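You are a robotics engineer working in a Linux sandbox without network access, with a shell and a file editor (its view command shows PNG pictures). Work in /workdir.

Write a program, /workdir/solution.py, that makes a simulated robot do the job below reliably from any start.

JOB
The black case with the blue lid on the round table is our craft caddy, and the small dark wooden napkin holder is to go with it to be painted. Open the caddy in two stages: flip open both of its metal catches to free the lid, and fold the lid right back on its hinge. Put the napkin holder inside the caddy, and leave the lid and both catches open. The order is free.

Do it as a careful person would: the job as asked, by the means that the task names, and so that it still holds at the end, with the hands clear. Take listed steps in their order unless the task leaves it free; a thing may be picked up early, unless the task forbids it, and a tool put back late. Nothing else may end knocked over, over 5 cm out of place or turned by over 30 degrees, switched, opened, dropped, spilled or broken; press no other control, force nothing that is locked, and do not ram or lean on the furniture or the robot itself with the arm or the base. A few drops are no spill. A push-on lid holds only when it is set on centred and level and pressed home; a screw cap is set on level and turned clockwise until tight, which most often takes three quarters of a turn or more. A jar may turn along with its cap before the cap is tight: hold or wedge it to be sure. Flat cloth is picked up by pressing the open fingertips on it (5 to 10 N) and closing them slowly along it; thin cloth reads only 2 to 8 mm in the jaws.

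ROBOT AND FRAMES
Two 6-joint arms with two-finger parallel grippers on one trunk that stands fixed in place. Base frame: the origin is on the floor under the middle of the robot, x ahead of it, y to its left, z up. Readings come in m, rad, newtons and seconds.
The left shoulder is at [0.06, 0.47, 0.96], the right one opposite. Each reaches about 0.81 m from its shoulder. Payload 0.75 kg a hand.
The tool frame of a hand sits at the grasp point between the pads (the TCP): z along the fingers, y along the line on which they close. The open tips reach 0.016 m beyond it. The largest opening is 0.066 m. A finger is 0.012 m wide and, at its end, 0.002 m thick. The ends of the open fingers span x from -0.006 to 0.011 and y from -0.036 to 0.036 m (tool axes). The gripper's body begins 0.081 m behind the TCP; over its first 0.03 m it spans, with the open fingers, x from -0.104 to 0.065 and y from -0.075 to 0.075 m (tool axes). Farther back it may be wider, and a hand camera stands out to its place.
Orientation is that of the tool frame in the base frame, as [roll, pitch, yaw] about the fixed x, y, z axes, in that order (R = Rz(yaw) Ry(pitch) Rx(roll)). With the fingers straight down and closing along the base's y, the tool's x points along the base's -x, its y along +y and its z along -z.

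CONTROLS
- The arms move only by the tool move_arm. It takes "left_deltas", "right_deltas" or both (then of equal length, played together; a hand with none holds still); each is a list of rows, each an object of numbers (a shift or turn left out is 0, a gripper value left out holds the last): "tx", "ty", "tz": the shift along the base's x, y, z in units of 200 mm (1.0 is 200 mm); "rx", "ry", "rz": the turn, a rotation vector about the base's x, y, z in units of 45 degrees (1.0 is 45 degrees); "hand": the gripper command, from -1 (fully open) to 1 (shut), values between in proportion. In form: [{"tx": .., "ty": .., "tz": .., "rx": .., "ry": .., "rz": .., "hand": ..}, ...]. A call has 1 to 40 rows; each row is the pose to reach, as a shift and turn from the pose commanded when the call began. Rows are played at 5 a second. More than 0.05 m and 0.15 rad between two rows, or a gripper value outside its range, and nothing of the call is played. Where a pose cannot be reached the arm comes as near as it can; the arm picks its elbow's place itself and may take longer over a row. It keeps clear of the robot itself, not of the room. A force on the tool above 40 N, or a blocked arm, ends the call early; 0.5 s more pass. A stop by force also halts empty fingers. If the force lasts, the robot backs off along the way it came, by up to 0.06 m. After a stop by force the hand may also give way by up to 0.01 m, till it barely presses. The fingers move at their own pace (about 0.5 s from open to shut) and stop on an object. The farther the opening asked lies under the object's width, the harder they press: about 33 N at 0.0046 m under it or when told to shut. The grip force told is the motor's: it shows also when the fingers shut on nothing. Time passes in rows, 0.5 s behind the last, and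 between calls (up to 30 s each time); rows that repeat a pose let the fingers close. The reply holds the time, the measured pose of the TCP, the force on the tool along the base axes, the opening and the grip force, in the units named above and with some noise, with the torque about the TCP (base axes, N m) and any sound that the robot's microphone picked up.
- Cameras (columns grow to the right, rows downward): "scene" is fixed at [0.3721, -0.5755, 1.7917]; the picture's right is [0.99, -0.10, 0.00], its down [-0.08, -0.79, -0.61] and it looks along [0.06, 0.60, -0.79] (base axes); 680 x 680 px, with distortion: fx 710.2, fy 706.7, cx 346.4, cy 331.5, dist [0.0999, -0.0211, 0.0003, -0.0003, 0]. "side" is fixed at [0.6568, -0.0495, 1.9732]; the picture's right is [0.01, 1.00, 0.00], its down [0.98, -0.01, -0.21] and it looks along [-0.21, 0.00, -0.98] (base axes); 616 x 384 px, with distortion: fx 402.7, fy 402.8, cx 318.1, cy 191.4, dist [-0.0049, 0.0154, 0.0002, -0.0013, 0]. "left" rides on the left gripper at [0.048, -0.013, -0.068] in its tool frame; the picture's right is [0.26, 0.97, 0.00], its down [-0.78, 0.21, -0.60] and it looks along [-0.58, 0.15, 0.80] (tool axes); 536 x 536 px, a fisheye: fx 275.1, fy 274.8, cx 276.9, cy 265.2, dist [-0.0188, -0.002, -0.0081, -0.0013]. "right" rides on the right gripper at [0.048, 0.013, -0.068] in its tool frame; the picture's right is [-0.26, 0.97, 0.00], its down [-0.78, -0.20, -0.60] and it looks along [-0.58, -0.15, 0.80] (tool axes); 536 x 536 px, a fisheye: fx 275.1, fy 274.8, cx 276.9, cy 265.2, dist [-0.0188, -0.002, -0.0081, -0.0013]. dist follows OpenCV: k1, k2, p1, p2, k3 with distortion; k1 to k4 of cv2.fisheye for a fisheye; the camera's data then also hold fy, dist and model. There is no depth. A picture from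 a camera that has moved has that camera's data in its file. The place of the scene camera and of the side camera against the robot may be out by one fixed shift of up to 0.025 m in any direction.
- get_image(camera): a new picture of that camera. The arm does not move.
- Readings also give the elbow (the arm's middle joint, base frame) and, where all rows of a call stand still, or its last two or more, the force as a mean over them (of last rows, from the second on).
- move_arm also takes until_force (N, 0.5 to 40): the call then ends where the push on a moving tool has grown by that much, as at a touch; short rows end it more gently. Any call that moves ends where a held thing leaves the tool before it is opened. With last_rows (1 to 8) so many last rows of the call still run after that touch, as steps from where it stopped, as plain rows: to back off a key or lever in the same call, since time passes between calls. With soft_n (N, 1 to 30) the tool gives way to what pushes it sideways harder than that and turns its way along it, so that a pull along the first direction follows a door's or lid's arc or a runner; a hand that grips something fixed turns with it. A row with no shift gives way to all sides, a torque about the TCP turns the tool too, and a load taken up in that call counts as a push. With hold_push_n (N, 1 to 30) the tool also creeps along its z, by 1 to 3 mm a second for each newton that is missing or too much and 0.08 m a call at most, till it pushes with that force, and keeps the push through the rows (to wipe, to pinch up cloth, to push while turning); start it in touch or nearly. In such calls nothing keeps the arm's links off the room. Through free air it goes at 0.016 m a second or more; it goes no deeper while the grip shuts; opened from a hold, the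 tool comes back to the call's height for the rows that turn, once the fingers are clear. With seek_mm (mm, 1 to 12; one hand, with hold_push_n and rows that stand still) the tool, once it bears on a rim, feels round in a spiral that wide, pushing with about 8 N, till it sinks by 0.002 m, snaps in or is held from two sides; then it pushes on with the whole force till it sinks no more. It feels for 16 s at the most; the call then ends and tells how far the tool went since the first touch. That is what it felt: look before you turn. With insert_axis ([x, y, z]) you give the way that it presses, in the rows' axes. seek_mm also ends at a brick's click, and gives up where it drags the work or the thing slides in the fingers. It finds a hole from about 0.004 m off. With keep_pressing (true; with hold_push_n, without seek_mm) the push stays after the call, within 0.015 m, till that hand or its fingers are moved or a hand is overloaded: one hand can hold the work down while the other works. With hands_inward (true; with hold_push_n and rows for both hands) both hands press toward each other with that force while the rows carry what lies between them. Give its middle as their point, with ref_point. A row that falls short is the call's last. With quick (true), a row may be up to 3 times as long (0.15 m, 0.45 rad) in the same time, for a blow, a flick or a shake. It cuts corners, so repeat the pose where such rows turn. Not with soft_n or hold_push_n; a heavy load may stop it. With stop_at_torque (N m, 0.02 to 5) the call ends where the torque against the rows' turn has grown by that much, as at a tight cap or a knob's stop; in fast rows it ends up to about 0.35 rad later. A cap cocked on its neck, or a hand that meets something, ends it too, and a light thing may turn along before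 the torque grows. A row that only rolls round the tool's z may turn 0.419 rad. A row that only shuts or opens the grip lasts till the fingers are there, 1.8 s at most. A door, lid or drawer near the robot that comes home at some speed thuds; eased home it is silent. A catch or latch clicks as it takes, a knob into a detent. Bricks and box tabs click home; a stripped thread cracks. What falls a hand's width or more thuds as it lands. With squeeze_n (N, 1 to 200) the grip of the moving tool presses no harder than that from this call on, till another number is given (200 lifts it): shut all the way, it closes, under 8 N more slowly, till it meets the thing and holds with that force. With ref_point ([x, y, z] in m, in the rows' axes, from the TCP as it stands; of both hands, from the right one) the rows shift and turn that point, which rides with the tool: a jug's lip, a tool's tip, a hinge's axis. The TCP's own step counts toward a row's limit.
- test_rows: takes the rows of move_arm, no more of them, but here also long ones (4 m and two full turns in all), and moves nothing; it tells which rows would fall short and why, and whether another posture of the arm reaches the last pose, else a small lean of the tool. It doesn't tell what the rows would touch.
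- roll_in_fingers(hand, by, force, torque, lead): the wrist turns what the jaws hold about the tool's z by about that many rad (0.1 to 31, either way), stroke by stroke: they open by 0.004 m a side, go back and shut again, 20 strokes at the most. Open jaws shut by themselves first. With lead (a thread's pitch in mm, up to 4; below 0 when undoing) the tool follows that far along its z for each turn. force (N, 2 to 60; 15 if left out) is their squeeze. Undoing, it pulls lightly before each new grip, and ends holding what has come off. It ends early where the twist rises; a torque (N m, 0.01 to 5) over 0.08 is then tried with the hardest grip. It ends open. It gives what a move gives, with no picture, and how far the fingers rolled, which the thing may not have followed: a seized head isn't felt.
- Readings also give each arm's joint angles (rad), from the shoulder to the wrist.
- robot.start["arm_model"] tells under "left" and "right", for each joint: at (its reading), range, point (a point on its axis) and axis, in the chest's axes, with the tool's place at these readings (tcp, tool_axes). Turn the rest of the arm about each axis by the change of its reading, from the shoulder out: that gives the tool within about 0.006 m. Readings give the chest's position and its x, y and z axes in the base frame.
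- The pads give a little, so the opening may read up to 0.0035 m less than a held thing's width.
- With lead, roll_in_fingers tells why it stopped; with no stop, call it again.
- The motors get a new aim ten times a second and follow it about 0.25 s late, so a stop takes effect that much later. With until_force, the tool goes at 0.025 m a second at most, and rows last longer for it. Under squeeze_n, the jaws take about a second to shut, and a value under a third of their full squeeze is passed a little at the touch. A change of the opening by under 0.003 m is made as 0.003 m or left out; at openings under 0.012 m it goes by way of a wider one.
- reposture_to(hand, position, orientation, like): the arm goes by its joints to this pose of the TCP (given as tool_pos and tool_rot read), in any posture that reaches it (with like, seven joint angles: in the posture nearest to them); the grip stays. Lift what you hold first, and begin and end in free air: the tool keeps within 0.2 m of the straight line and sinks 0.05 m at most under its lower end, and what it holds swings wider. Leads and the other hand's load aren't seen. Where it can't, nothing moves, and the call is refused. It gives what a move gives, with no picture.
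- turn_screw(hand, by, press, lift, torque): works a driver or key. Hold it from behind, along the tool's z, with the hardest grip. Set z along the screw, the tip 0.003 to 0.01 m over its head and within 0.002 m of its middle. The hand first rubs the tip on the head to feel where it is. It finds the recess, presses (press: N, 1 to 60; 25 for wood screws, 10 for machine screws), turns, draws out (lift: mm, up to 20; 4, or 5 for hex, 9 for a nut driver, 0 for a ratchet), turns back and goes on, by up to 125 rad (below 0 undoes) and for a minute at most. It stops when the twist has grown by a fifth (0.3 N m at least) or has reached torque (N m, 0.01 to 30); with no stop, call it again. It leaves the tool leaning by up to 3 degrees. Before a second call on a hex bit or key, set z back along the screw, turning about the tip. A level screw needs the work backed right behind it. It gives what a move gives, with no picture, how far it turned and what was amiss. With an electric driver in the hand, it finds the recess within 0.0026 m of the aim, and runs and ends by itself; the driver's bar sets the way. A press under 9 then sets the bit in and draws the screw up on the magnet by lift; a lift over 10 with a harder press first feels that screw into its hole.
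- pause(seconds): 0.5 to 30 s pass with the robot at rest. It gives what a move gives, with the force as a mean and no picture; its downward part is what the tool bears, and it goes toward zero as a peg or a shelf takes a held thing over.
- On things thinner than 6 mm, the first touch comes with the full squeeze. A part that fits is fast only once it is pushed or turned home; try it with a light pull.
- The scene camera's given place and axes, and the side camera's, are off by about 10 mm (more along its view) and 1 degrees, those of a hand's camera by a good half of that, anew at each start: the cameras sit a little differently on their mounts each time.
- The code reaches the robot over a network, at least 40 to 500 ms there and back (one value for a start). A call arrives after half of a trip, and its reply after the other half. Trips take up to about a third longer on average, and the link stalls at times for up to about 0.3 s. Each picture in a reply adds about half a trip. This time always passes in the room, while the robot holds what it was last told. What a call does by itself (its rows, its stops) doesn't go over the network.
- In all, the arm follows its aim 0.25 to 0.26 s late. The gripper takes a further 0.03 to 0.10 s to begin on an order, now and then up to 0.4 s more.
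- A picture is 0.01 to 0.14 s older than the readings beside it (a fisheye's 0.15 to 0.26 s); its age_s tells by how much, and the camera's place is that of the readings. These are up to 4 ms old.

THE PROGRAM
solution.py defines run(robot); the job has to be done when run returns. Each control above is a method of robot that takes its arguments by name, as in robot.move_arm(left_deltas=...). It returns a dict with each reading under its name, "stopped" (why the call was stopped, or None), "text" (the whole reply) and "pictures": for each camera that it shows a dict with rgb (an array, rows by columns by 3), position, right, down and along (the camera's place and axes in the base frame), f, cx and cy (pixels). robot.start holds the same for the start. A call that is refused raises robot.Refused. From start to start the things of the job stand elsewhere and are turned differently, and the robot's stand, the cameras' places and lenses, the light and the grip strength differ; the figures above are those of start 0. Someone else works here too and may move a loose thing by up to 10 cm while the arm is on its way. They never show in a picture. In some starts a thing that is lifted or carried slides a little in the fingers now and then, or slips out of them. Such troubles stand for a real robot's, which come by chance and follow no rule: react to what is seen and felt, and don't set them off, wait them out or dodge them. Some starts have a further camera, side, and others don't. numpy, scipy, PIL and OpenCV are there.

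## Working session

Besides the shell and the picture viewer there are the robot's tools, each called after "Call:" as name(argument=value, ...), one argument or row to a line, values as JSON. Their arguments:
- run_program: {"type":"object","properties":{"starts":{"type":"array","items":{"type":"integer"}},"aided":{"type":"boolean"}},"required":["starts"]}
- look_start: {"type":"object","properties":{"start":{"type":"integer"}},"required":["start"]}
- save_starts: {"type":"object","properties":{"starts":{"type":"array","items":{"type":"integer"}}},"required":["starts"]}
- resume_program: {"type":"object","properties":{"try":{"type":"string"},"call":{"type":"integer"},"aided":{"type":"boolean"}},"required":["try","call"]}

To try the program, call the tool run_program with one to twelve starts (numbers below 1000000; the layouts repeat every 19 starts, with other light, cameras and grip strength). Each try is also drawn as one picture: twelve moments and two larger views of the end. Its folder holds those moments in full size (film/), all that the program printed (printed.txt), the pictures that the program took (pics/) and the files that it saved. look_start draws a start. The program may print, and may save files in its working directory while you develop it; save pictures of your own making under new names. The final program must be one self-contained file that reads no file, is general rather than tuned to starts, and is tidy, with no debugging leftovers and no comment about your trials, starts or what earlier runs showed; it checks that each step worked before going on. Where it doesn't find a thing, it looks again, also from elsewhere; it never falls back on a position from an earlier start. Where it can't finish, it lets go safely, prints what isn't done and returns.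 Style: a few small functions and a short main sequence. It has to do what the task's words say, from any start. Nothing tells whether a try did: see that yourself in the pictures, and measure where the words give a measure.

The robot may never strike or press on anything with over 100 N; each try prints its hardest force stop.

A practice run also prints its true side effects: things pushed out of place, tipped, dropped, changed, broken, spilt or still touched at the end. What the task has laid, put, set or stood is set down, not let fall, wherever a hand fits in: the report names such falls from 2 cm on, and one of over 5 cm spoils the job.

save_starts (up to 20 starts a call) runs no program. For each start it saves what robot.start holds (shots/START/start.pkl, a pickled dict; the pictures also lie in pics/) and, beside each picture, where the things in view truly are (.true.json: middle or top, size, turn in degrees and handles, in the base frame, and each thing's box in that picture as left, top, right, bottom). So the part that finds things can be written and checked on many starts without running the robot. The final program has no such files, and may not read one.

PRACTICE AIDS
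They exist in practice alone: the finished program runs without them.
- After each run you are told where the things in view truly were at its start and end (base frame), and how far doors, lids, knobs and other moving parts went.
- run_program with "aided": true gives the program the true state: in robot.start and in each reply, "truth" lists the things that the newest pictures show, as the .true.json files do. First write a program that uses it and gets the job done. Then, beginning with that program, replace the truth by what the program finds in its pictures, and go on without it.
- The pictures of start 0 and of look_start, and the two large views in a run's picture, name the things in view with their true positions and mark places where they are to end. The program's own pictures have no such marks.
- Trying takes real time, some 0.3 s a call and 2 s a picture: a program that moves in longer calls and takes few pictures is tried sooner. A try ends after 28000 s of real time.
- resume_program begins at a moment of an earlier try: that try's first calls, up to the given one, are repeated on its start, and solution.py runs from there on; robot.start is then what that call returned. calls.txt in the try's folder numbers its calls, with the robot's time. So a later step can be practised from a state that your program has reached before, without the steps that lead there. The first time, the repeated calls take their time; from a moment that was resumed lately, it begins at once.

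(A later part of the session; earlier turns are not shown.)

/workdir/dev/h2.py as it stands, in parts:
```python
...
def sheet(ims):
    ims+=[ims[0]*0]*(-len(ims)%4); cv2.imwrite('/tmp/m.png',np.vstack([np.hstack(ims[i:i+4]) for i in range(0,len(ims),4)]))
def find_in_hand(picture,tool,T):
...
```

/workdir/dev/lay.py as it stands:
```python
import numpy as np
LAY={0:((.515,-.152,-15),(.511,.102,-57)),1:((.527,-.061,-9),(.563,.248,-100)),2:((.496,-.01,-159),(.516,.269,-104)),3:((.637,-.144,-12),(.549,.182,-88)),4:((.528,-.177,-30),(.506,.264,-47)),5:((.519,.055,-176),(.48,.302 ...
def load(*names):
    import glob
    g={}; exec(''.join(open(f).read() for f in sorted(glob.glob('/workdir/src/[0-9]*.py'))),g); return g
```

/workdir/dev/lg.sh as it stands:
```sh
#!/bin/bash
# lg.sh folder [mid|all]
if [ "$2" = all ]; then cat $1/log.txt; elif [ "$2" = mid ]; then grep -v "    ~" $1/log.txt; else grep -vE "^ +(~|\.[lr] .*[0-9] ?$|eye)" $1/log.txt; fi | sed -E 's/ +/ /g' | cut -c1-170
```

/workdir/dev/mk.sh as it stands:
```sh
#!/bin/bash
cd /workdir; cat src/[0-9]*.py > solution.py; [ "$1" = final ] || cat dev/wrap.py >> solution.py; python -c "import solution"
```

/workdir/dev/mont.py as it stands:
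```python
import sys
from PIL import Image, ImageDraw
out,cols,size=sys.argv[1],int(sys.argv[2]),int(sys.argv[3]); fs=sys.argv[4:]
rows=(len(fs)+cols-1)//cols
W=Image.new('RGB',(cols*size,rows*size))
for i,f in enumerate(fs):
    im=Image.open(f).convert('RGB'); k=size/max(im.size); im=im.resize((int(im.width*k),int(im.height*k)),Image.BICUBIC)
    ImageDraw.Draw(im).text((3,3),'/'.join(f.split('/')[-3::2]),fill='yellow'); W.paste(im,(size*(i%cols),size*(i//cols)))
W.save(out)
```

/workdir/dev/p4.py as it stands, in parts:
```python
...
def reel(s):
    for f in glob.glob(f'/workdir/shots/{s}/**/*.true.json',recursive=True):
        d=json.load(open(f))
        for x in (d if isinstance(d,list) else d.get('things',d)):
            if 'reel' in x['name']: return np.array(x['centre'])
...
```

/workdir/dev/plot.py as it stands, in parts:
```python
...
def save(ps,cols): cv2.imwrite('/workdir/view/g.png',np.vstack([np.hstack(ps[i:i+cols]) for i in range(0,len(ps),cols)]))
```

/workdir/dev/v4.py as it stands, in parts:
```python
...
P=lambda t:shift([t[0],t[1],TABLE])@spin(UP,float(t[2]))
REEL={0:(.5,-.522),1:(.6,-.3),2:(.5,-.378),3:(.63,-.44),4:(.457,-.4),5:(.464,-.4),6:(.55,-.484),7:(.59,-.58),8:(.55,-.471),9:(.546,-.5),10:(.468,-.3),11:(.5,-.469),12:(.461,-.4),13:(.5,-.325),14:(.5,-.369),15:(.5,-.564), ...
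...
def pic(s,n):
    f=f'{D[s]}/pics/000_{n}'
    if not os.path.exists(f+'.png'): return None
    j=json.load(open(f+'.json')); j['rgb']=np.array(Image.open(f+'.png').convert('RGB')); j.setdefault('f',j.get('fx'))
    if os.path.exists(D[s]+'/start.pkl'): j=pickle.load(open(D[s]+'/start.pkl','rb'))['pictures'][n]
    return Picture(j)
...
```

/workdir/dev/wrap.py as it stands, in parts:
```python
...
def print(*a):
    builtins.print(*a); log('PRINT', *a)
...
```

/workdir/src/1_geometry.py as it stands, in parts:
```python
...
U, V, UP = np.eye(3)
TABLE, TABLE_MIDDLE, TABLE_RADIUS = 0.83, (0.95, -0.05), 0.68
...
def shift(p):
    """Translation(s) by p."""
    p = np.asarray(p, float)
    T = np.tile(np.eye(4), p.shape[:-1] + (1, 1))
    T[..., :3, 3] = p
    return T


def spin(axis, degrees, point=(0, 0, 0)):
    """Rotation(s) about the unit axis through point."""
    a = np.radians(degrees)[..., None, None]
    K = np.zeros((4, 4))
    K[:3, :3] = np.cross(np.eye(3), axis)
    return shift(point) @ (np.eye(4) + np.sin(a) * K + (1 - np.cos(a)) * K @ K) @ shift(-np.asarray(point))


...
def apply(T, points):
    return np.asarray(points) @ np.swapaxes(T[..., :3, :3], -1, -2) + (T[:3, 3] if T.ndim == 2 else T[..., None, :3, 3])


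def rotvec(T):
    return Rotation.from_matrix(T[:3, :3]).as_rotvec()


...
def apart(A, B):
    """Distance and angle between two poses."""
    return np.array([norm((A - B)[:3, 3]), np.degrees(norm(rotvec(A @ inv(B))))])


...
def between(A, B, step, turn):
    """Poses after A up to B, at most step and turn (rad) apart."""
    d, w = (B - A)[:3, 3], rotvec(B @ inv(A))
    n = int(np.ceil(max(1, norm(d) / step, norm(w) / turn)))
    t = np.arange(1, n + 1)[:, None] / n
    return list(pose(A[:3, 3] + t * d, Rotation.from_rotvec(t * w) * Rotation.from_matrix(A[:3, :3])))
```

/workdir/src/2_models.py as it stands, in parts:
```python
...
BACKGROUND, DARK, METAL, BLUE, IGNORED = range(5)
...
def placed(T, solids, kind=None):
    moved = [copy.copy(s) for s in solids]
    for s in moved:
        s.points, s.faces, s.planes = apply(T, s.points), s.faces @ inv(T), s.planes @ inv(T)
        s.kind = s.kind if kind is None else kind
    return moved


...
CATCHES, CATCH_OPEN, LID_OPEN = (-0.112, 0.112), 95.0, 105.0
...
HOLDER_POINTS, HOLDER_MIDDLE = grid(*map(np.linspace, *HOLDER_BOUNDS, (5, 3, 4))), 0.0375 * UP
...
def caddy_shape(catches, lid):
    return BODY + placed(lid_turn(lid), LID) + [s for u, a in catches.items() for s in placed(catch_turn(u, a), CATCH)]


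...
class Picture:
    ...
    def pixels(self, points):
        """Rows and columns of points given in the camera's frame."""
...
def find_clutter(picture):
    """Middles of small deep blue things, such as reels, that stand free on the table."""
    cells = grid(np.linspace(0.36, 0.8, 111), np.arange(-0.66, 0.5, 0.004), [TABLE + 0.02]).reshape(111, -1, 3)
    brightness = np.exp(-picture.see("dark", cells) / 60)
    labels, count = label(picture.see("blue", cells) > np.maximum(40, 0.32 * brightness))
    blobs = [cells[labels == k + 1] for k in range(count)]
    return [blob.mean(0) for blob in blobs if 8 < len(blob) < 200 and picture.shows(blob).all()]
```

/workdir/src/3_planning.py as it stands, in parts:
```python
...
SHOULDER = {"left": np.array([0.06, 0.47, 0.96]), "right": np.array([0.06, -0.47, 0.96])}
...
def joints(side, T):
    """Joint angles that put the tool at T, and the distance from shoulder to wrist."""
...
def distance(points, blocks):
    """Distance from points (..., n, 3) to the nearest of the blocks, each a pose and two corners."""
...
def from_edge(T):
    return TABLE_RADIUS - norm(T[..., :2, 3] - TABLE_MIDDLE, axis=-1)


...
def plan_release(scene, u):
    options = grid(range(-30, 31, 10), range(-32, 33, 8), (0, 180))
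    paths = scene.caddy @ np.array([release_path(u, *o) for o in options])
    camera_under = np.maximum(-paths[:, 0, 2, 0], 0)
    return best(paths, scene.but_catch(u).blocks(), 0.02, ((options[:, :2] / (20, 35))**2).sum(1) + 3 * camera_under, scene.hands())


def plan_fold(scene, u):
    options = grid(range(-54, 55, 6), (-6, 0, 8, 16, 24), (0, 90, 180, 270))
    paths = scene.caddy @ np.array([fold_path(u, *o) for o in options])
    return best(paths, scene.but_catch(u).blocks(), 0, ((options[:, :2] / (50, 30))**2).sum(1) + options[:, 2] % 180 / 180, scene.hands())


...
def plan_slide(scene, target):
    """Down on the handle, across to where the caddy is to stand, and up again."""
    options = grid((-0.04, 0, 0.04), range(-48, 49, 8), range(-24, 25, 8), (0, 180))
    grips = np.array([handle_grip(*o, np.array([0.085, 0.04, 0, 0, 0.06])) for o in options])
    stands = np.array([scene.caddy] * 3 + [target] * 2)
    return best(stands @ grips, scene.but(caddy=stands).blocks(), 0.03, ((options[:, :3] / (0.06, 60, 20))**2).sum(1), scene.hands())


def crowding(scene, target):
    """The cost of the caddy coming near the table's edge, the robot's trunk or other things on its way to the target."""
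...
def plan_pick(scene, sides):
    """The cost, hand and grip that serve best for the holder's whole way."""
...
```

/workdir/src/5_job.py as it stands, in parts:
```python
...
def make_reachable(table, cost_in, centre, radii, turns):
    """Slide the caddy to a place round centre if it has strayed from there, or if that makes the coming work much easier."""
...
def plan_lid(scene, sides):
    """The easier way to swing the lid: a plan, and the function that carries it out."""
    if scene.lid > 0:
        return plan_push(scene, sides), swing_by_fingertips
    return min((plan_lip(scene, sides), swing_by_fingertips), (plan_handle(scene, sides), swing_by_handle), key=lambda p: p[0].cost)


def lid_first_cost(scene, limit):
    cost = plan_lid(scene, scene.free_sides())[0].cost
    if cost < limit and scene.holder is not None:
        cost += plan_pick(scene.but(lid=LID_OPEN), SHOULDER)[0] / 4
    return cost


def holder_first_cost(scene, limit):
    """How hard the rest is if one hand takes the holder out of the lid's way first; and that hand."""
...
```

```bash
cd /workdir/dev; cat > p7.py <<'E'
# offline: slides chosen when the reel is not seen, and their gap to the reel
from lay import *; G=load(); globals().update(G); import sys,time
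from multiprocessing import Pool
from v4 import REEL,P
class Fake(Scene):
    def free_sides(self): return list(SHOULDER)
def one(s):
    t=Fake(); t.caddy=t.home=P(LAY[s][0]); t.holder=P(LAY[s][1]); reel=np.array([*REEL[s],.85]); o=[f'{s:2}']; t0=time.time()
    def slide(t,target):
        g=min(distance(reel[None],[(T,(-.197,-.1,0),(.197,.1,.1))])[0] for T in between(t.caddy,target,.01,.05))-.016
        o.append(f'slide{(1000*(target-t.home)[:2,3]).round().astype(int)}t{np.degrees(rotvec(target@inv(t.home))[2]):.0f}c{crowding(t,target):.1f}s{(p:=plan_slide(t,target)).cost:.1f}{p.side[0]} G{1000*g:.0f}'); t.caddy=target
    G['slide_caddy']=slide
    for u in sorted(CATCHES,key=lambda u:-apply(t.caddy,u*U)[0]):
        make_reachable(t,partial(catch_cost,u),t.caddy,np.arange(0.025,0.16,0.025),[0])
        o.append('/'.join(f'{p.cost:.1f}{p.side[0]}' for p in (plan_release(t,u),plan_fold(t,u)))); t.catches[u]=CATCH_OPEN
    make_reachable(t,lid_cost,t.home,[0.026],[0,-14,14])
    l=lid_first_cost(t,np.inf); e=holder_first_cost(t,l)[0]; p,f=plan_lid(t,SHOULDER); o.append(f'late{l:.1f} early{e:.1f} {f.__name__[9:13]}{p.cost:.1f}{p.side[0]}')
    t.lid=LID_OPEN if l<=e else 0.0; c,sd,g=plan_pick(t,SHOULDER); o.append(f'pick{c:.1f}{sd[0]} {time.time()-t0:.0f}s')
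    return ' '.join(o)
print('\n'.join(Pool(2).map(one,[int(a) for a in sys.argv[1:]] or LAY,1)))
E
./py p7.py | sed -E 's/ +/ /g'
```

```text
 0 2.1r/0.6r 0.2r/0.2r late4.0 early4.6 fing0.6r pick13.8l 7s
 1 slide[-57 -48]t-0c0.0s1.5r G52 1.8r/0.5r 0.1r/0.2r slide[-26 0]t-0c0.0s1.2r G61 late2.8 earlyinf fing1.1r pick6.6l 54s
 2 slide[-38 32]t0c0.7s1.0r G236 3.4l/0.6l 1.9r/0.2l slide[-24 9]t0c3.0s1.0r G246 late2.4 earlyinf hand0.8r pick6.2l 49s
 3 slide[-141 -51]t0c0.0s2.1r G95 1.2r/0.5r 0.1r/0.2r slide[-20 -17]t0c0.0s1.4r G100 late3.9 earlyinf fing1.6r pick9.6l 53s
 4 1.5r/0.4r 0.5r/0.2r late3.3 earlyinf fing0.8r pick9.9l 9s
 5 slide[-70 26]t-0c0.2s1.2l G338 2.0l/0.6l 0.2l/0.2l slide[-20 -17]t-14c0.6s0.9l G322 late1.9 earlyinf fing1.1l pick3.4l 37s
 6 slide[-94 -34]t0c0.0s4.1r G80 1.4r/0.3r 0.7r/0.2r slide[-20 -17]t0c0.0s2.7r G87 late5.6 early6.2 fing2.2r pick13.6l 85s
 7 slide[-117 -43]t0c0.0s0.3r G134 1.6r/1.6r 0.0r/0.2r slide[0 0]t0c0.0s0.3r G136 late3.8 earlyinf hand0.7r pick12.5l 55s
 8 slide[-115 -96]t0c0.0s1.9r G5 1.6r/0.6r 0.0r/0.2r slide[-24 -9]t0c0.0s1.2r G6 late4.2 early5.6 fing1.6r pick10.7l 46s
 9 slide[-50 -87]t-0c1.1s0.2r G-15 1.0r/2.2r 0.0r/0.4r slide[0 0]t-0c0.1s0.1r G-6 late2.5 earlyinf hand0.2r pick9.4l 94s
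10 slide[-96 -80]t0c0.0s1.5r G49 1.7r/0.6r 0.1r/0.2r slide[-20 -17]t0c0.0s1.0r G55 late4.2 early5.0 fing1.0r pick12.8l 70s
11 slide[-50 -87]t-0c0.0s0.4r G103 2.6r/1.0r 0.0r/0.2r slide[0 0]t-14c0.0s0.4r G110 late3.2 earlyinf hand0.7r pick10.0l 73s
12 1.4l/0.3l 0.7r/0.3r late2.4 earlyinf fing1.2r pick4.9l 7s
13 slide[-94 -34]t0c0.1s1.0l G79 2.6r/0.2r 1.5l/0.5r slide[-26 0]t14c0.0s0.9l G81 late2.5 earlyinf hand2.3l pick0.7l 33s
14 slide[ -63 -108]t0c0.9s1.9l G238 4.3r/1.0r 0.3r/0.2r slide[ -5 -26]t-14c0.3s1.9l G244 late1.9 earlyinf hand0.6l pick5.3l 31s
15 2.9r/0.3r 5.4r/1.0r late6.0 early6.8 fing2.8r pick12.7l 12s
16 slide[ -26 -148]t-0c0.0s0.3r G-11 1.2r/2.7r 0.0r/0.4r slide[0 0]t-0c0.0s0.3r G-1 late3.4 earlyinf hand0.3r pick12.5l 71s
17 slide[-141 51]t0c1.1s4.9l G318 2.1l/0.6l 0.2l/0.2l slide[-24 9]t-14c2.6s2.1l G343 late4.9 early7.1 fing3.7l pick4.5l 46s
18 slide[-115 -96]t-0c0.0s1.0r G55 3.1r/1.5r 0.0r/0.2r slide[-24 -9]t-14c0.0s0.9r G60 late3.6 earlyinf hand1.3r pick9.2l 53s
```

```bash
cd /workdir/dev; cat > v6.py <<'E'
from v4 import *
R=pickle.load(open('v4.pkl','rb')); tiles=[]
for s in sorted(R):
    if s%19 not in (1,8,9,10,16,18,6,13): continue
    C=P(LAY[s%19][0]); ok=False; row=[]
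    for n in ('scene','side','right'):
        p=pic(s,n)
        if n in R[s] and R[s][n][0]>.5: p.pose=R[s][n][4]
        p.cover=placed(inv(p.pose)@C,caddy_shape(dict.fromkeys(CATCHES,0),0),IGNORED)
        ok|=any(norm(q[:2]-REEL[s%19])<.08 for q in find_clutter(p))
        y,x=p.pixels(apply(inv(p.pose),np.array([[*REEL[s%19],.85]])))
        im=cv2.resize(cv2.getRectSubPix(np.ascontiguousarray(p.lens['rgb']),(60,60),(float(x[0]),float(y[0]))),(120,120))
        cv2.putText(im,f'{s}/{s%19}',(2,12),0,.45,(255,255,0)); row.append(im)
    if not ok: tiles.append(np.vstack(row))
Image.fromarray(np.hstack(tiles)).save('/tmp/m.png')
E
./py v6.py
```

```text
Traceback (most recent call last):
  File "/workdir/dev/v6.py", line 9, in <module>
    p.cover=placed(inv(p.pose)@C,caddy_shape(dict.fromkeys(CATCHES,0),0),IGNORED)
                       ^^^^^^
AttributeError: 'NoneType' object has no attribute 'pose'
```

View /tmp/m.png

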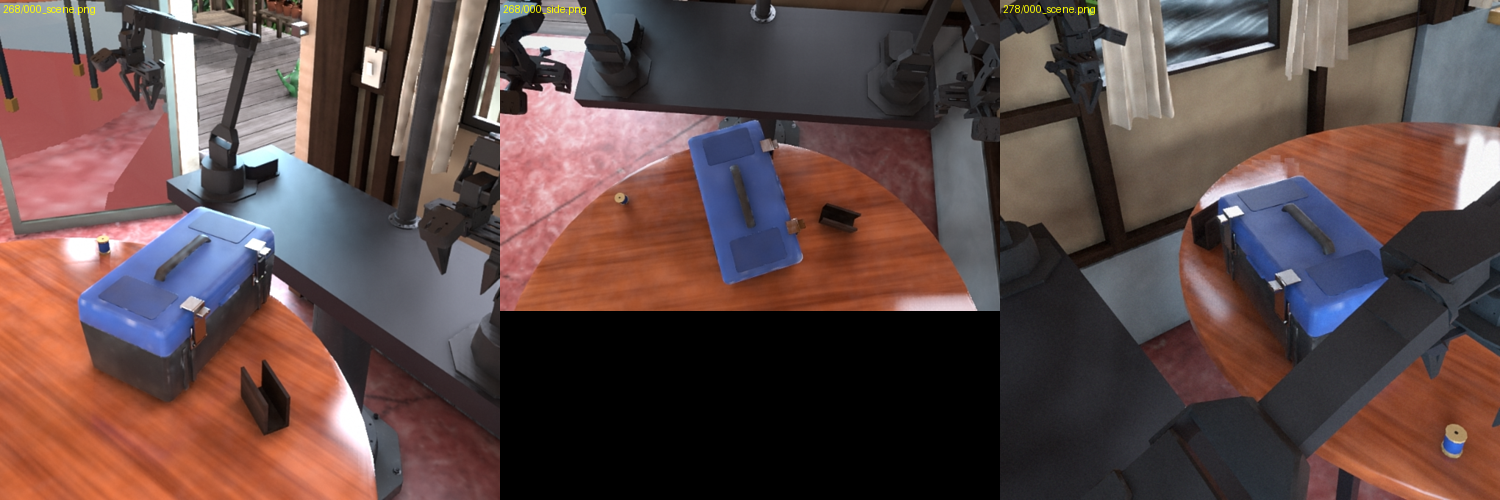

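```bash
cd /workdir/dev; sed -i 's/        p=pic(s,n)/        p=pic(s,n)\n        if p is None: row.append(np.zeros((120,120,3),np.uint8)); continue/' v6.py; ./py v6.py; ./py -c "
import pickle; R=pickle.load(open('v4.pkl','rb')); print([s for s in R if len(R[s])<2])"
```

```text
[20, 23, 24, 25, 26, 27, 29, 30, 31, 32, 34, 35, 37, 38, 40, 41, 42, 43]
```

View /tmp/m.png

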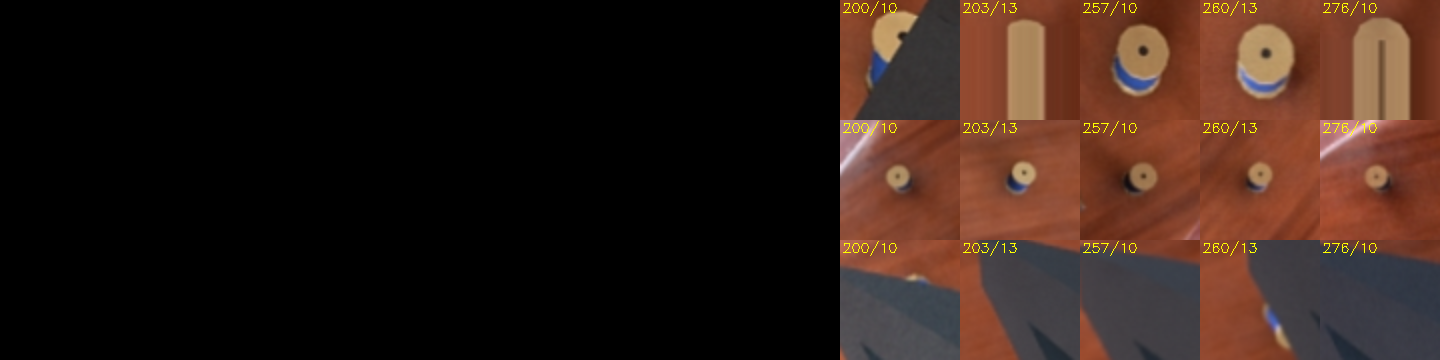

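```bash
cd /workdir; cat > dev/noside.py <<'E'
_run3 = run
def run(robot):
    robot.start['pictures'].pop('side', None)
    _run3(robot)
E
dev/mk.sh; cat dev/noside.py >> solution.py
```

```text
(no output)
```

Call:
run_program(
  starts=[93,113,278,203,109,100,212,268],
  aided=true,
)

```text
start 93: the program ran to its end; ended at 451 s after 189 calls; force stops 13, the hardest at 40 N; side effects: none; picture: runs/043_start93/film.png
truly, at the start (base frame, m): left catch of the tool box middle [0.684, 0.144, 0.987], turned to -0.0 degrees (shut 0.0, open 95.0); right catch of the tool box middle [0.462, 0.111, 0.987], turned to -0.0 degrees (shut 0.0, open 95.0); tool box lid middle [0.589, 0.018, 0.997], turned to -0.0 degrees (shut 0.0, open 105.0); napkin holder middle [0.491, 0.253, 0.867], turned 178.0 degrees; tool box middle [0.589, 0.017, 0.891], turned -172.0 degrees; blue reel of thread middle [0.5, -0.429, 0.85], turned 90.0 degrees; table window left curtain middle [0.603, 0.716, 1.288], slid to 0.0 (shut 0.0, open 0.2)
truly, at the end (base frame, m): left catch of the tool box middle [0.649, 0.195, 0.93], turned to 95.0 degrees (shut 0.0, open 95.0); right catch of the tool box middle [0.428, 0.161, 0.93], turned to 95.0 degrees (shut 0.0, open 95.0); tool box lid middle [0.564, 0.016, 0.997], turned to -0.0 degrees (shut 0.0, open 105.0); napkin holder middle [0.59, 0.269, 0.867], turned 180.0 degrees; tool box middle [0.564, 0.015, 0.891], turned -171.0 degrees; table window left curtain middle [0.603, 0.716, 1.288], slid to 0.0 (shut 0.0, open 0.2)
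truly, parts that move: left catch of the tool box turns from 0 (shut) to 95 (open) degrees: -0 at the start, -0 to 95 on the way, 95 at the end; right catch of the tool box turns from 0 (shut) to 95 (open) degrees: -0 at the start, -0 to 95 on the way, 95 at the end; tool box lid turns from 0 (shut) to 105 (open) degrees: -0 at the start, -0 to 4.1 on the way, -0 at the end; table window left curtain slides from 0 (shut) to 200 (open) mm: 0 at the start, 0 to 0 on the way, 0 at the end
Setback: the right arm is blocked.
Setback: the right arm is blocked.
Setback: the right arm is blocked.
Setback: the right arm is blocked.
Setback: the right arm is blocked.
Setback: the right arm is blocked.
Not done: the lid and the napkin holder.

start 113: the program ran to its end; ended at 412 s after 181 calls; force stops 0; side effects: none; picture: runs/043_start113/film.png
truly, at the start (base frame, m): left catch of the tool box middle [0.621, 0.055, 0.987], turned to -0.0 degrees (shut 0.0, open 95.0); right catch of the tool box middle [0.454, -0.095, 0.987], turned to -0.0 degrees (shut 0.0, open 95.0); tool box lid middle [0.611, -0.102, 0.997], turned to -0.0 degrees (shut 0.0, open 105.0); napkin holder middle [0.475, 0.3, 0.867], turned 103.0 degrees; tool box middle [0.612, -0.103, 0.891], turned -138.0 degrees; blue reel of thread middle [0.5, -0.429, 0.85], turned 90.0 degrees
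truly, at the end (base frame, m): left catch of the tool box middle [0.601, 0.091, 0.93], turned to 95.0 degrees (shut 0.0, open 95.0); right catch of the tool box middle [0.409, -0.024, 0.93], turned to 95.0 degrees (shut 0.0, open 95.0); tool box lid middle [0.678, -0.258, 1.047], turned to 105.0 degrees (shut 0.0, open 105.0); napkin holder middle [0.59, -0.102, 0.871], turned 47.0 degrees; tool box middle [0.589, -0.107, 0.891], turned -149.0 degrees
truly, parts that move: left catch of the tool box turns from 0 (shut) to 95 (open) degrees: -0 at the start, -0 to 95 on the way, 95 at the end; right catch of the tool box turns from 0 (shut) to 95 (open) degrees: -0 at the start, -0 to 95 on the way, 95 at the end; tool box lid turns from 0 (shut) to 105 (open) degrees: -0 at the start, -0 to 105 on the way, 105 at the end
Setback: a catch stays shut.
Setback: the napkin holder has to be gripped anew.

start 278: the program ran to its end; ended at 348 s after 125 calls; force stops 0; side effects: none; picture: runs/043_start278/film.png
truly, at the start (base frame, m): left catch of the tool box middle [0.412, 0.116, 0.987], turned to -0.0 degrees (shut 0.0, open 95.0); right catch of the tool box middle [0.369, -0.104, 0.987], turned to -0.0 degrees (shut 0.0, open 95.0); tool box lid middle [0.499, -0.016, 0.997], turned to -0.0 degrees (shut 0.0, open 105.0); napkin holder middle [0.484, 0.289, 0.867], turned 15.0 degrees; tool box middle [0.5, -0.016, 0.891], turned -101.0 degrees; blue reel of thread middle [0.461, -0.4, 0.85], turned 90.0 degrees
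truly, at the end (base frame, m): left catch of the tool box middle [0.368, 0.123, 0.93], turned to 95.0 degrees (shut 0.0, open 95.0); right catch of the tool box middle [0.323, -0.096, 0.93], turned to 95.0 degrees (shut 0.0, open 95.0); tool box lid middle [0.678, -0.055, 1.047], turned to 105.0 degrees (shut 0.0, open 105.0); napkin holder middle [0.526, -0.023, 0.871], turned -71.0 degrees; tool box middle [0.507, -0.02, 0.891], turned -102.0 degrees
truly, parts that move: left catch of the tool box turns from 0 (shut) to 95 (open) degrees: -0 at the start, -0 to 95 on the way, 95 at the end; right catch of the tool box turns from 0 (shut) to 95 (open) degrees: -0 at the start, -0 to 95 on the way, 95 at the end; tool box lid turns from 0 (shut) to 105 (open) degrees: -0 at the start, -0 to 105 on the way, 105 at the end

start 203: the program ran to its end; ended at 404 s after 163 calls; force stops 0; side effects: none; picture: runs/043_start203/film.png
truly, at the start (base frame, m): left catch of the tool box middle [0.384, 0.051, 0.987], turned to -0.0 degrees (shut 0.0, open 95.0); right catch of the tool box middle [0.508, -0.136, 0.987], turned to -0.0 degrees (shut 0.0, open 95.0); tool box lid middle [0.538, 0.018, 0.997], turned to -0.0 degrees (shut 0.0, open 105.0); napkin holder middle [0.569, 0.329, 0.867], turned 118.0 degrees; tool box middle [0.539, 0.019, 0.891], turned -56.0 degrees; blue reel of thread middle [0.5, -0.325, 0.85], turned 90.0 degrees
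truly, at the end (base frame, m): left catch of the tool box middle [0.32, -0.008, 0.93], turned to 95.0 degrees (shut 0.0, open 95.0); right catch of the tool box middle [0.479, -0.166, 0.93], turned to 95.0 degrees (shut 0.0, open 95.0); tool box lid middle [0.638, 0.153, 1.047], turned to 105.0 degrees (shut 0.0, open 105.0); napkin holder middle [0.468, 0.046, 0.871], turned 135.0 degrees; tool box middle [0.515, 0.029, 0.891], turned -45.0 degrees
truly, parts that move: left catch of the tool box turns from 0 (shut) to 95 (open) degrees: -0 at the start, -0 to 95 on the way, 95 at the end; right catch of the tool box turns from 0 (shut) to 95 (open) degrees: -0 at the start, -0 to 95 on the way, 95 at the end; tool box lid turns from 0 (shut) to 105 (open) degrees: -0 at the start, -0 to 105 on the way, 105 at the end
Setback: the napkin holder is not to be seen.

start 109: the program ran to its end; ended at 378 s after 159 calls; force stops 0; side effects: none; picture: runs/043_start109/film.png
truly, at the start (base frame, m): left catch of the tool box middle [0.395, -0.038, 0.987], turned to -0.0 degrees (shut 0.0, open 95.0); right catch of the tool box middle [0.617, -0.01, 0.987], turned to -0.0 degrees (shut 0.0, open 95.0); tool box lid middle [0.492, 0.086, 0.997], turned to -0.0 degrees (shut 0.0, open 105.0); napkin holder middle [0.573, 0.325, 0.867], turned -168.0 degrees; tool box middle [0.492, 0.087, 0.891], turned 7.0 degrees; blue reel of thread middle [0.5, -0.369, 0.85], turned 90.0 degrees
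truly, at the end (base frame, m): left catch of the tool box middle [0.361, -0.079, 0.93], turned to 95.0 degrees (shut 0.0, open 95.0); right catch of the tool box middle [0.584, -0.104, 0.93], turned to 95.0 degrees (shut 0.0, open 95.0); tool box lid middle [0.51, 0.246, 1.047], turned to 105.0 degrees (shut 0.0, open 105.0); napkin holder middle [0.395, 0.104, 0.871], turned -6.0 degrees; tool box middle [0.491, 0.072, 0.891], turned -6.0 degrees
truly, parts that move: left catch of the tool box turns from 0 (shut) to 95 (open) degrees: -0 at the start, -0 to 95 on the way, 95 at the end; right catch of the tool box turns from 0 (shut) to 95 (open) degrees: -0 at the start, -0 to 95 on the way, 95 at the end; tool box lid turns from 0 (shut) to 105 (open) degrees: -0 at the start, -0 to 105 on the way, 105 at the end
Setback: the napkin holder is not to be seen.
Setback: the napkin holder has slid in the fingers.

start 100: the program ran to its end; ended at 291 s after 140 calls; force stops 0; side effects: none; picture: runs/043_start100/film.png
truly, at the start (base frame, m): left catch of the tool box middle [0.622, 0.175, 0.987], turned to -0.0 degrees (shut 0.0, open 95.0); right catch of the tool box middle [0.399, 0.158, 0.987], turned to -0.0 degrees (shut 0.0, open 95.0); tool box lid middle [0.519, 0.056, 0.997], turned to -0.0 degrees (shut 0.0, open 105.0); napkin holder middle [0.48, 0.302, 0.867], turned 37.0 degrees; tool box middle [0.519, 0.055, 0.891], turned -176.0 degrees; blue reel of thread middle [0.464, -0.4, 0.85], turned 90.0 degrees
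truly, at the end (base frame, m): left catch of the tool box middle [0.594, 0.224, 0.93], turned to 95.0 degrees (shut 0.0, open 95.0); right catch of the tool box middle [0.371, 0.209, 0.93], turned to 95.0 degrees (shut 0.0, open 95.0); tool box lid middle [0.506, -0.122, 1.047], turned to 105.0 degrees (shut 0.0, open 105.0); napkin holder middle [0.447, 0.043, 0.871], turned 5.0 degrees; tool box middle [0.494, 0.052, 0.891], turned -176.0 degrees
truly, parts that move: left catch of the tool box turns from 0 (shut) to 95 (open) degrees: -0 at the start, -0 to 95 on the way, 95 at the end; right catch of the tool box turns from 0 (shut) to 95 (open) degrees: -0 at the start, -0 to 95 on the way, 95 at the end; tool box lid turns from 0 (shut) to 105 (open) degrees: -0 at the start, -0 to 105 on the way, 105 at the end

start 212: the program ran to its end; ended at 357 s after 146 calls; force stops 0; side effects: none; picture: runs/043_start212/film.png
truly, at the start (base frame, m): left catch of the tool box middle [0.504, -0.229, 0.987], turned to -0.0 degrees (shut 0.0, open 95.0); right catch of the tool box middle [0.723, -0.277, 0.987], turned to -0.0 degrees (shut 0.0, open 95.0); tool box lid middle [0.637, -0.145, 0.997], turned to -0.0 degrees (shut 0.0, open 105.0); napkin holder middle [0.549, 0.182, 0.867], turned -88.0 degrees; tool box middle [0.637, -0.144, 0.891], turned -12.0 degrees
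truly, at the end (base frame, m): left catch of the tool box middle [0.471, -0.295, 0.93], turned to 95.0 degrees (shut 0.0, open 95.0); right catch of the tool box middle [0.69, -0.343, 0.93], turned to 95.0 degrees (shut 0.0, open 95.0); tool box lid middle [0.652, 0.012, 1.047], turned to 105.0 degrees (shut 0.0, open 105.0); napkin holder middle [0.619, -0.158, 0.871], turned -178.0 degrees; tool box middle [0.615, -0.158, 0.891], turned -12.0 degrees
truly, parts that move: left catch of the tool box turns from 0 (shut) to 95 (open) degrees: -0 at the start, -0 to 95 on the way, 95 at the end; right catch of the tool box turns from 0 (shut) to 95 (open) degrees: -0 at the start, -0 to 95 on the way, 95 at the end; tool box lid turns from 0 (shut) to 105 (open) degrees: -0 at the start, -0 to 105 on the way, 105 at the end

start 268: the program ran to its end; ended at 347 s after 151 calls; force stops 0; side effects: none; picture: runs/043_start268/film.png
truly, at the start (base frame, m): left catch of the tool box middle [0.562, 0.134, 0.987], turned to -0.0 degrees (shut 0.0, open 95.0); right catch of the tool box middle [0.352, 0.055, 0.987], turned to -0.0 degrees (shut 0.0, open 95.0); tool box lid middle [0.496, -0.009, 0.997], turned to -0.0 degrees (shut 0.0, open 105.0); napkin holder middle [0.516, 0.269, 0.867], turned -104.0 degrees; tool box middle [0.496, -0.01, 0.891], turned -159.0 degrees; blue reel of thread middle [0.5, -0.378, 0.85], turned 90.0 degrees
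truly, at the end (base frame, m): left catch of the tool box middle [0.513, 0.185, 0.93], turned to 95.0 degrees (shut 0.0, open 95.0); right catch of the tool box middle [0.304, 0.105, 0.93], turned to 95.0 degrees (shut 0.0, open 95.0); tool box lid middle [0.53, -0.172, 1.047], turned to 105.0 degrees (shut 0.0, open 105.0); napkin holder middle [0.456, -0.037, 0.871], turned -8.0 degrees; tool box middle [0.468, -0.009, 0.891], turned -159.0 degrees
truly, parts that move: left catch of the tool box turns from 0 (shut) to 95 (open) degrees: -0 at the start, -0 to 95 on the way, 95 at the end; right catch of the tool box turns from 0 (shut) to 95 (open) degrees: -0 at the start, -0 to 95 on the way, 95 at the end; tool box lid turns from 0 (shut) to 105 (open) degrees: -0 at the start, -0 to 105 on the way, 105 at the end
```

```bash
cd /workdir; dev/lg.sh runs/043_start93 | grep -v "^ pick " | grep -E "==|plan|PRINT|holder m" | sed 's/TRUE.*nap/nap/' | cut -c1-100; for s in 203 109; do echo .. $s; dev/lg.sh runs/043_start$s | grep -v "^ pick " | grep -B6 -A5 "not to be seen" | sed 's/TRUE.*nap/nap/'| cut -c1-100; done; echo ..113; dev/lg.sh runs/043_start113 | grep -B8 -A14 "gripped anew" | sed 's/TRUE.*nap/nap/'| cut -c1-130
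```

```text
 holder m0.80 (0.485,0.246,-3) z0.830 nap[0.491, 0.253, 0.867]178.0/0
== slide_caddy #10
 plan the caddy's handle right cost 4.2 z [-0.64 -0.21 -0.74] d0.589
PRINT Setback: the right arm is blocked.
== slide_caddy #21
 plan the caddy's handle left cost 4.4 z [-0.53 0.34 -0.77] d0.583
== release_catch #40 -0.112 1
 plan a catch left cost 2.8 z [-0.55 -0.07 -0.83] d0.574
== fold_catch #53 -0.112
 plan a catch left cost 0.7 z [-0.5 0.24 -0.83] d0.536
== release_catch #68 0.112 0
 plan a catch left cost 0.5 z [-0.41 -0.17 -0.9 ] d0.534
== fold_catch #81 0.112
 plan a catch left cost 0.2 z [ 0. 0.14 -0.99] d0.524
== open_lid #92 0
 holder m0.79 (0.584,0.261,-0) z0.830 nap[0.59, 0.269, 0.867]180.0/0
== slide_caddy #94
 plan the caddy's handle left cost 3.5 z [-0.53 0.34 -0.77] d0.570
 plan the lid right cost 6.0 z [-0.74 -0.14 -0.65] d0.577
== swing_by_handle #113
PRINT Setback: the right arm is blocked.
== open_lid #123 1
 holder m0.82 (0.584,0.262,-1) z0.830 nap[0.59, 0.269, 0.867]180.0/0
 plan the lid right cost 6.3 z [-0.64 -0.16 -0.75] d0.590
== swing_by_handle #131
PRINT Setback: the right arm is blocked.
== open_lid #140 2
 holder m0.82 (0.584,0.262,-1) z0.830 nap[0.59, 0.269, 0.867]180.0/0
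 plan the lid right cost 8.7 z [-0.64 -0.16 -0.75] d0.589
== swing_by_handle #148
PRINT Setback: the right arm is blocked.
== open_lid #156 3
 holder m0.82 (0.584,0.262,-1) z0.830 nap[0.59, 0.269, 0.867]180.0/0
 plan the lid right cost 10.9 z [-0.64 -0.16 -0.75] d0.586
== swing_by_handle #164
PRINT Setback: the right arm is blocked.
== open_lid #172 4
 holder m0.82 (0.584,0.262,-1) z0.830 nap[0.59, 0.269, 0.867]180.0/0
 plan the lid right cost 13.3 z [-0.64 -0.16 -0.75] d0.584
== swing_by_handle #180
PRINT Setback: the right arm is blocked.
PRINT Not done: the lid and the napkin holder.
.. 203
 register l #8 m0.93 new[-19 -10 -2][ 0.2 -0.6 -0.1] z[-0.1 0.1 0.1 0.3 -0.4 0.3]
 survey (0.541,0.018,-56) ['scene'] [] nap[0.569, 0.329, 0.867]118.0/0
 holder m0.23 (0.458,0.623,34) z0.830 nap[0.569, 0.329, 0.867]118.0/0
 holder m0.32 (0.576,0.331,125) z0.825 nap[0.569, 0.329, 0.867]118.0/0
 holder m0.00 None nap[0.569, 0.329, 0.867]118.0/0
 holder m0.18 (0.293,-0.258,107) z0.831 nap[0.569, 0.329, 0.867]118.0/0
PRINT Setback: the napkin holder is not to be seen.
 register l #20 m0.93 new[0 0 1][0.1 0.1 0.1] z[-0.1 0.1 0.1 0.4 -0.4 0.2]
 survey (0.541,0.018,-56) ['scene'] [] nap[0.569, 0.329, 0.867]118.0/0
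 holder m0.28 (0.427,0.447,3) z0.830 nap[0.569, 0.329, 0.867]118.0/0
 holder m0.88 (0.571,0.330,118) z0.828 nap[0.569, 0.329, 0.867]118.0/0
 track m0.90 (0.541,0.018,-56) away 0 nap[0.569, 0.329, 0.867]118.0/0
.. 109
 register l #8 m0.94 new[-8 5 -7][ 1.4 0.4 -2.5] z[-0.4 0.2 0.2 0.6 1.5 1.1]
 survey (0.485,0.086,6) ['scene'] [array([ 498., -370.]), array([ 471., -350.])] nap[0.573, 0.325, 0
 holder m0.17 (0.572,0.331,153) z0.830 nap[0.573, 0.325, 0.867]-168.0/0
 holder m0.47 (0.578,0.325,12) z0.825 nap[0.573, 0.325, 0.867]-168.0/0
 holder m0.07 (0.715,-0.050,76) z0.831 nap[0.573, 0.325, 0.867]-168.0/0
 holder m0.10 (0.343,-0.497,150) z0.830 nap[0.573, 0.325, 0.867]-168.0/0
PRINT Setback: the napkin holder is not to be seen.
 register l #23 m0.91 new[0 0 0][-0.2 0.1 -0.1] z[-0.4 0.2 0.2 0.5 1.5 1.1]
 survey (0.487,0.092,7) ['scene'] [array([ 498., -370.]), array([ 471., -350.])] nap[0.573, 0.325, 0
 holder m0.20 (0.318,0.516,-2) z0.830 nap[0.573, 0.325, 0.867]-168.0/0
 holder m0.75 (0.567,0.323,12) z0.825 nap[0.573, 0.325, 0.867]-168.0/0
 track m0.91 (0.487,0.092,7) away 0 nap[0.573, 0.325, 0.867]-168.0/0
..113
== pick_holder #122
 pick 9.2 left -45
 nearby #124 m0.95 [ -5.2 -18.7 5.6] [-0.2 2.3 -1.3] nap[0.519, 0.334, 0.867]100.0/0
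 lift 0.0 [ 0. 0. 30.]
 held #130 m0.51 tilt 3 tip [ -6 -22 39] was [ 20 -21 38] turn 0 [484 330 898] [0.522, 0.335, 0.892]101.0/2
== set_down #131 0.83 0.015
 pressed 5 above 4.5 tip[-187 -340 43] F[-13 3 7];
 held #135 m0.44 tilt 2 tip [ -7 -22 38] was [ -6 -22 39] turn 2 [550 280 872] [0.585, 0.295, 0.867]119.0/0
PRINT Setback: the napkin holder has to be gripped anew.
 track m0.86 (0.586,-0.103,-149) away 23 nap[0.585, 0.295, 0.867]119.0/0
 fallen #142 m0.91 at [551 280 830] [590 291 873] [-0. -0. 1.] [0.585, 0.295, 0.867]119.0/0
== pick_holder #142
 pick 9.2 left -45
 nearby #144 m0.82 [ 1.3 0. -0.3] [-0.3 -0.4 -0.1] nap[0.585, 0.295, 0.867]119.0/0
 lift 0.0 [ 0. 0. 30.]
 held #150 m0.75 tilt 2 tip [ 13 -22 38] was [ 20 -21 38] turn 1 [583 297 899] [0.579, 0.293, 0.894]118.0/0
== hand_over #150
 held #152 m0.89 tilt 1 tip [ 13 -22 38] was [ 13 -22 38] turn 0 [388 120 924] [0.386, 0.121, 0.918]59.0/3
 nearby #154 m0.90 [ 1. 9. -8.4] [ 2.5 -1.3 -1. ] nap[0.386, 0.121, 0.918]59.0/3
 held #161 m0.89 tilt 4 tip [-18 22 39] was [-20 21 38] turn 1 [381 123 915] [0.385, 0.121, 0.917]58.0/3
 plan the inside of the caddy right cost 0.6 z [-0.67 -0.19 -0.72] d0.525
 held #166 m0.82 tilt 2 tip [-17 22 39] was [-18 22 39] turn 1 [ 584 -102 1017] [0.586, -0.104, 1.02]47.0/1
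== set_down #167 0.834 0.016
```

```bash
cd /workdir/dev; cat > p8.py <<'E'
# offline: plan costs on random layouts
from lay import *; G=load(); globals().update(G); import sys,time
from multiprocessing import Pool
P=lambda t:shift([t[0],t[1],TABLE])@spin(UP,float(t[2]))
class Fake(Scene):
    def free_sides(self): return list(SHOULDER)
def layout(s):
    if s<19: return LAY[s]
    r=np.random.default_rng(s)
    while True:
        c=(r.uniform(.49,.65),r.uniform(-.3,.09),r.uniform(-195,15)); h=(r.uniform(.42,.62),r.uniform(.1,.39),r.uniform(-180,180))
        if min(np.hypot(c[0]-.06,c[1]-y) for y in (-.47,.47))>.70: continue
        if distance(apply(P(h),HOLDER_POINTS),[(P(c),(-.2,-.13,0),(.2,.106,.2))]).min()>.07 and from_edge(P(h))>.06: return c,h
def one(s):
    c,h=layout(s); t=Fake(); t.caddy=t.home=P(c); t.holder=P(h); o=[f'{s:3} ({c[0]:.2f} {c[1]:.2f} {c[2]:.0f})']; W=[]
    def slide(t,target):
        p=plan_slide(t,target); o.append(f'S{p.cost:.1f}{p.side[0]}'); t.caddy=target; W.append(p.cost)
    G['slide_caddy']=slide
    for u in sorted(CATCHES,key=lambda u:-apply(t.caddy,u*U)[0]):
        make_reachable(t,partial(catch_cost,u),t.caddy,np.arange(0.025,0.16,0.025),[0])
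        ps=plan_release(t,u),plan_fold(t,u); W+=[p.cost for p in ps]
        o.append('/'.join(f'{p.cost:.1f}{p.side[0]}' for p in ps)); t.catches[u]=CATCH_OPEN
    make_reachable(t,lid_cost,t.home,[0.026],[0,-14,14])
    l=lid_first_cost(t,np.inf); e=holder_first_cost(t,l)[0]; p,f=plan_lid(t,SHOULDER); o.append(f'away{1000*apart(t.caddy,t.home)[0]:.0f} late{l:.1f} early{e:.1f} {f.__name__[9:13]}{p.cost:.1f}{p.side[0]} d{joints(p.side,p.path)[1].max():.3f}')
    t.lid=LID_OPEN if l<=e else 0.0; c,sd,g=plan_pick(t,SHOULDER); o.append(f'pick{c:.1f}'); W+=[min(p.cost,e),c/4,100*apart(t.caddy,t.home)[0]]
    r=f'{max(W):4.1f} '+' '.join(o); print(r,flush=True); return r
if __name__=='__main__': Pool(2).map(one,[int(a) for a in sys.argv[1:]] or range(100,170),1)
E
./py p8.py > p8.txt; sort -k1,1gr p8.txt | head -30; wc -l p8.txt
```

```text
Still running in the background as job /tmp/bash_jobs.1000/3127b528731c (pid 7595).
```

```bash
cd /workdir/dev; ./py mont.py /tmp/m.png 4 450 $(ls ../runs/043_start203/ov*hold.jpg | sed -n '2p;5p') $(ls ../runs/043_start109/ov*hold.jpg | sed -n '2p;6p') ../runs/043_start113/ov124_near.jpg ../runs/043_start113/ov130_held.jpg ../runs/043_start113/ov135_held.jpg ../runs/043_start113/ov150_held.jpg
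```

```text
(no output)
```

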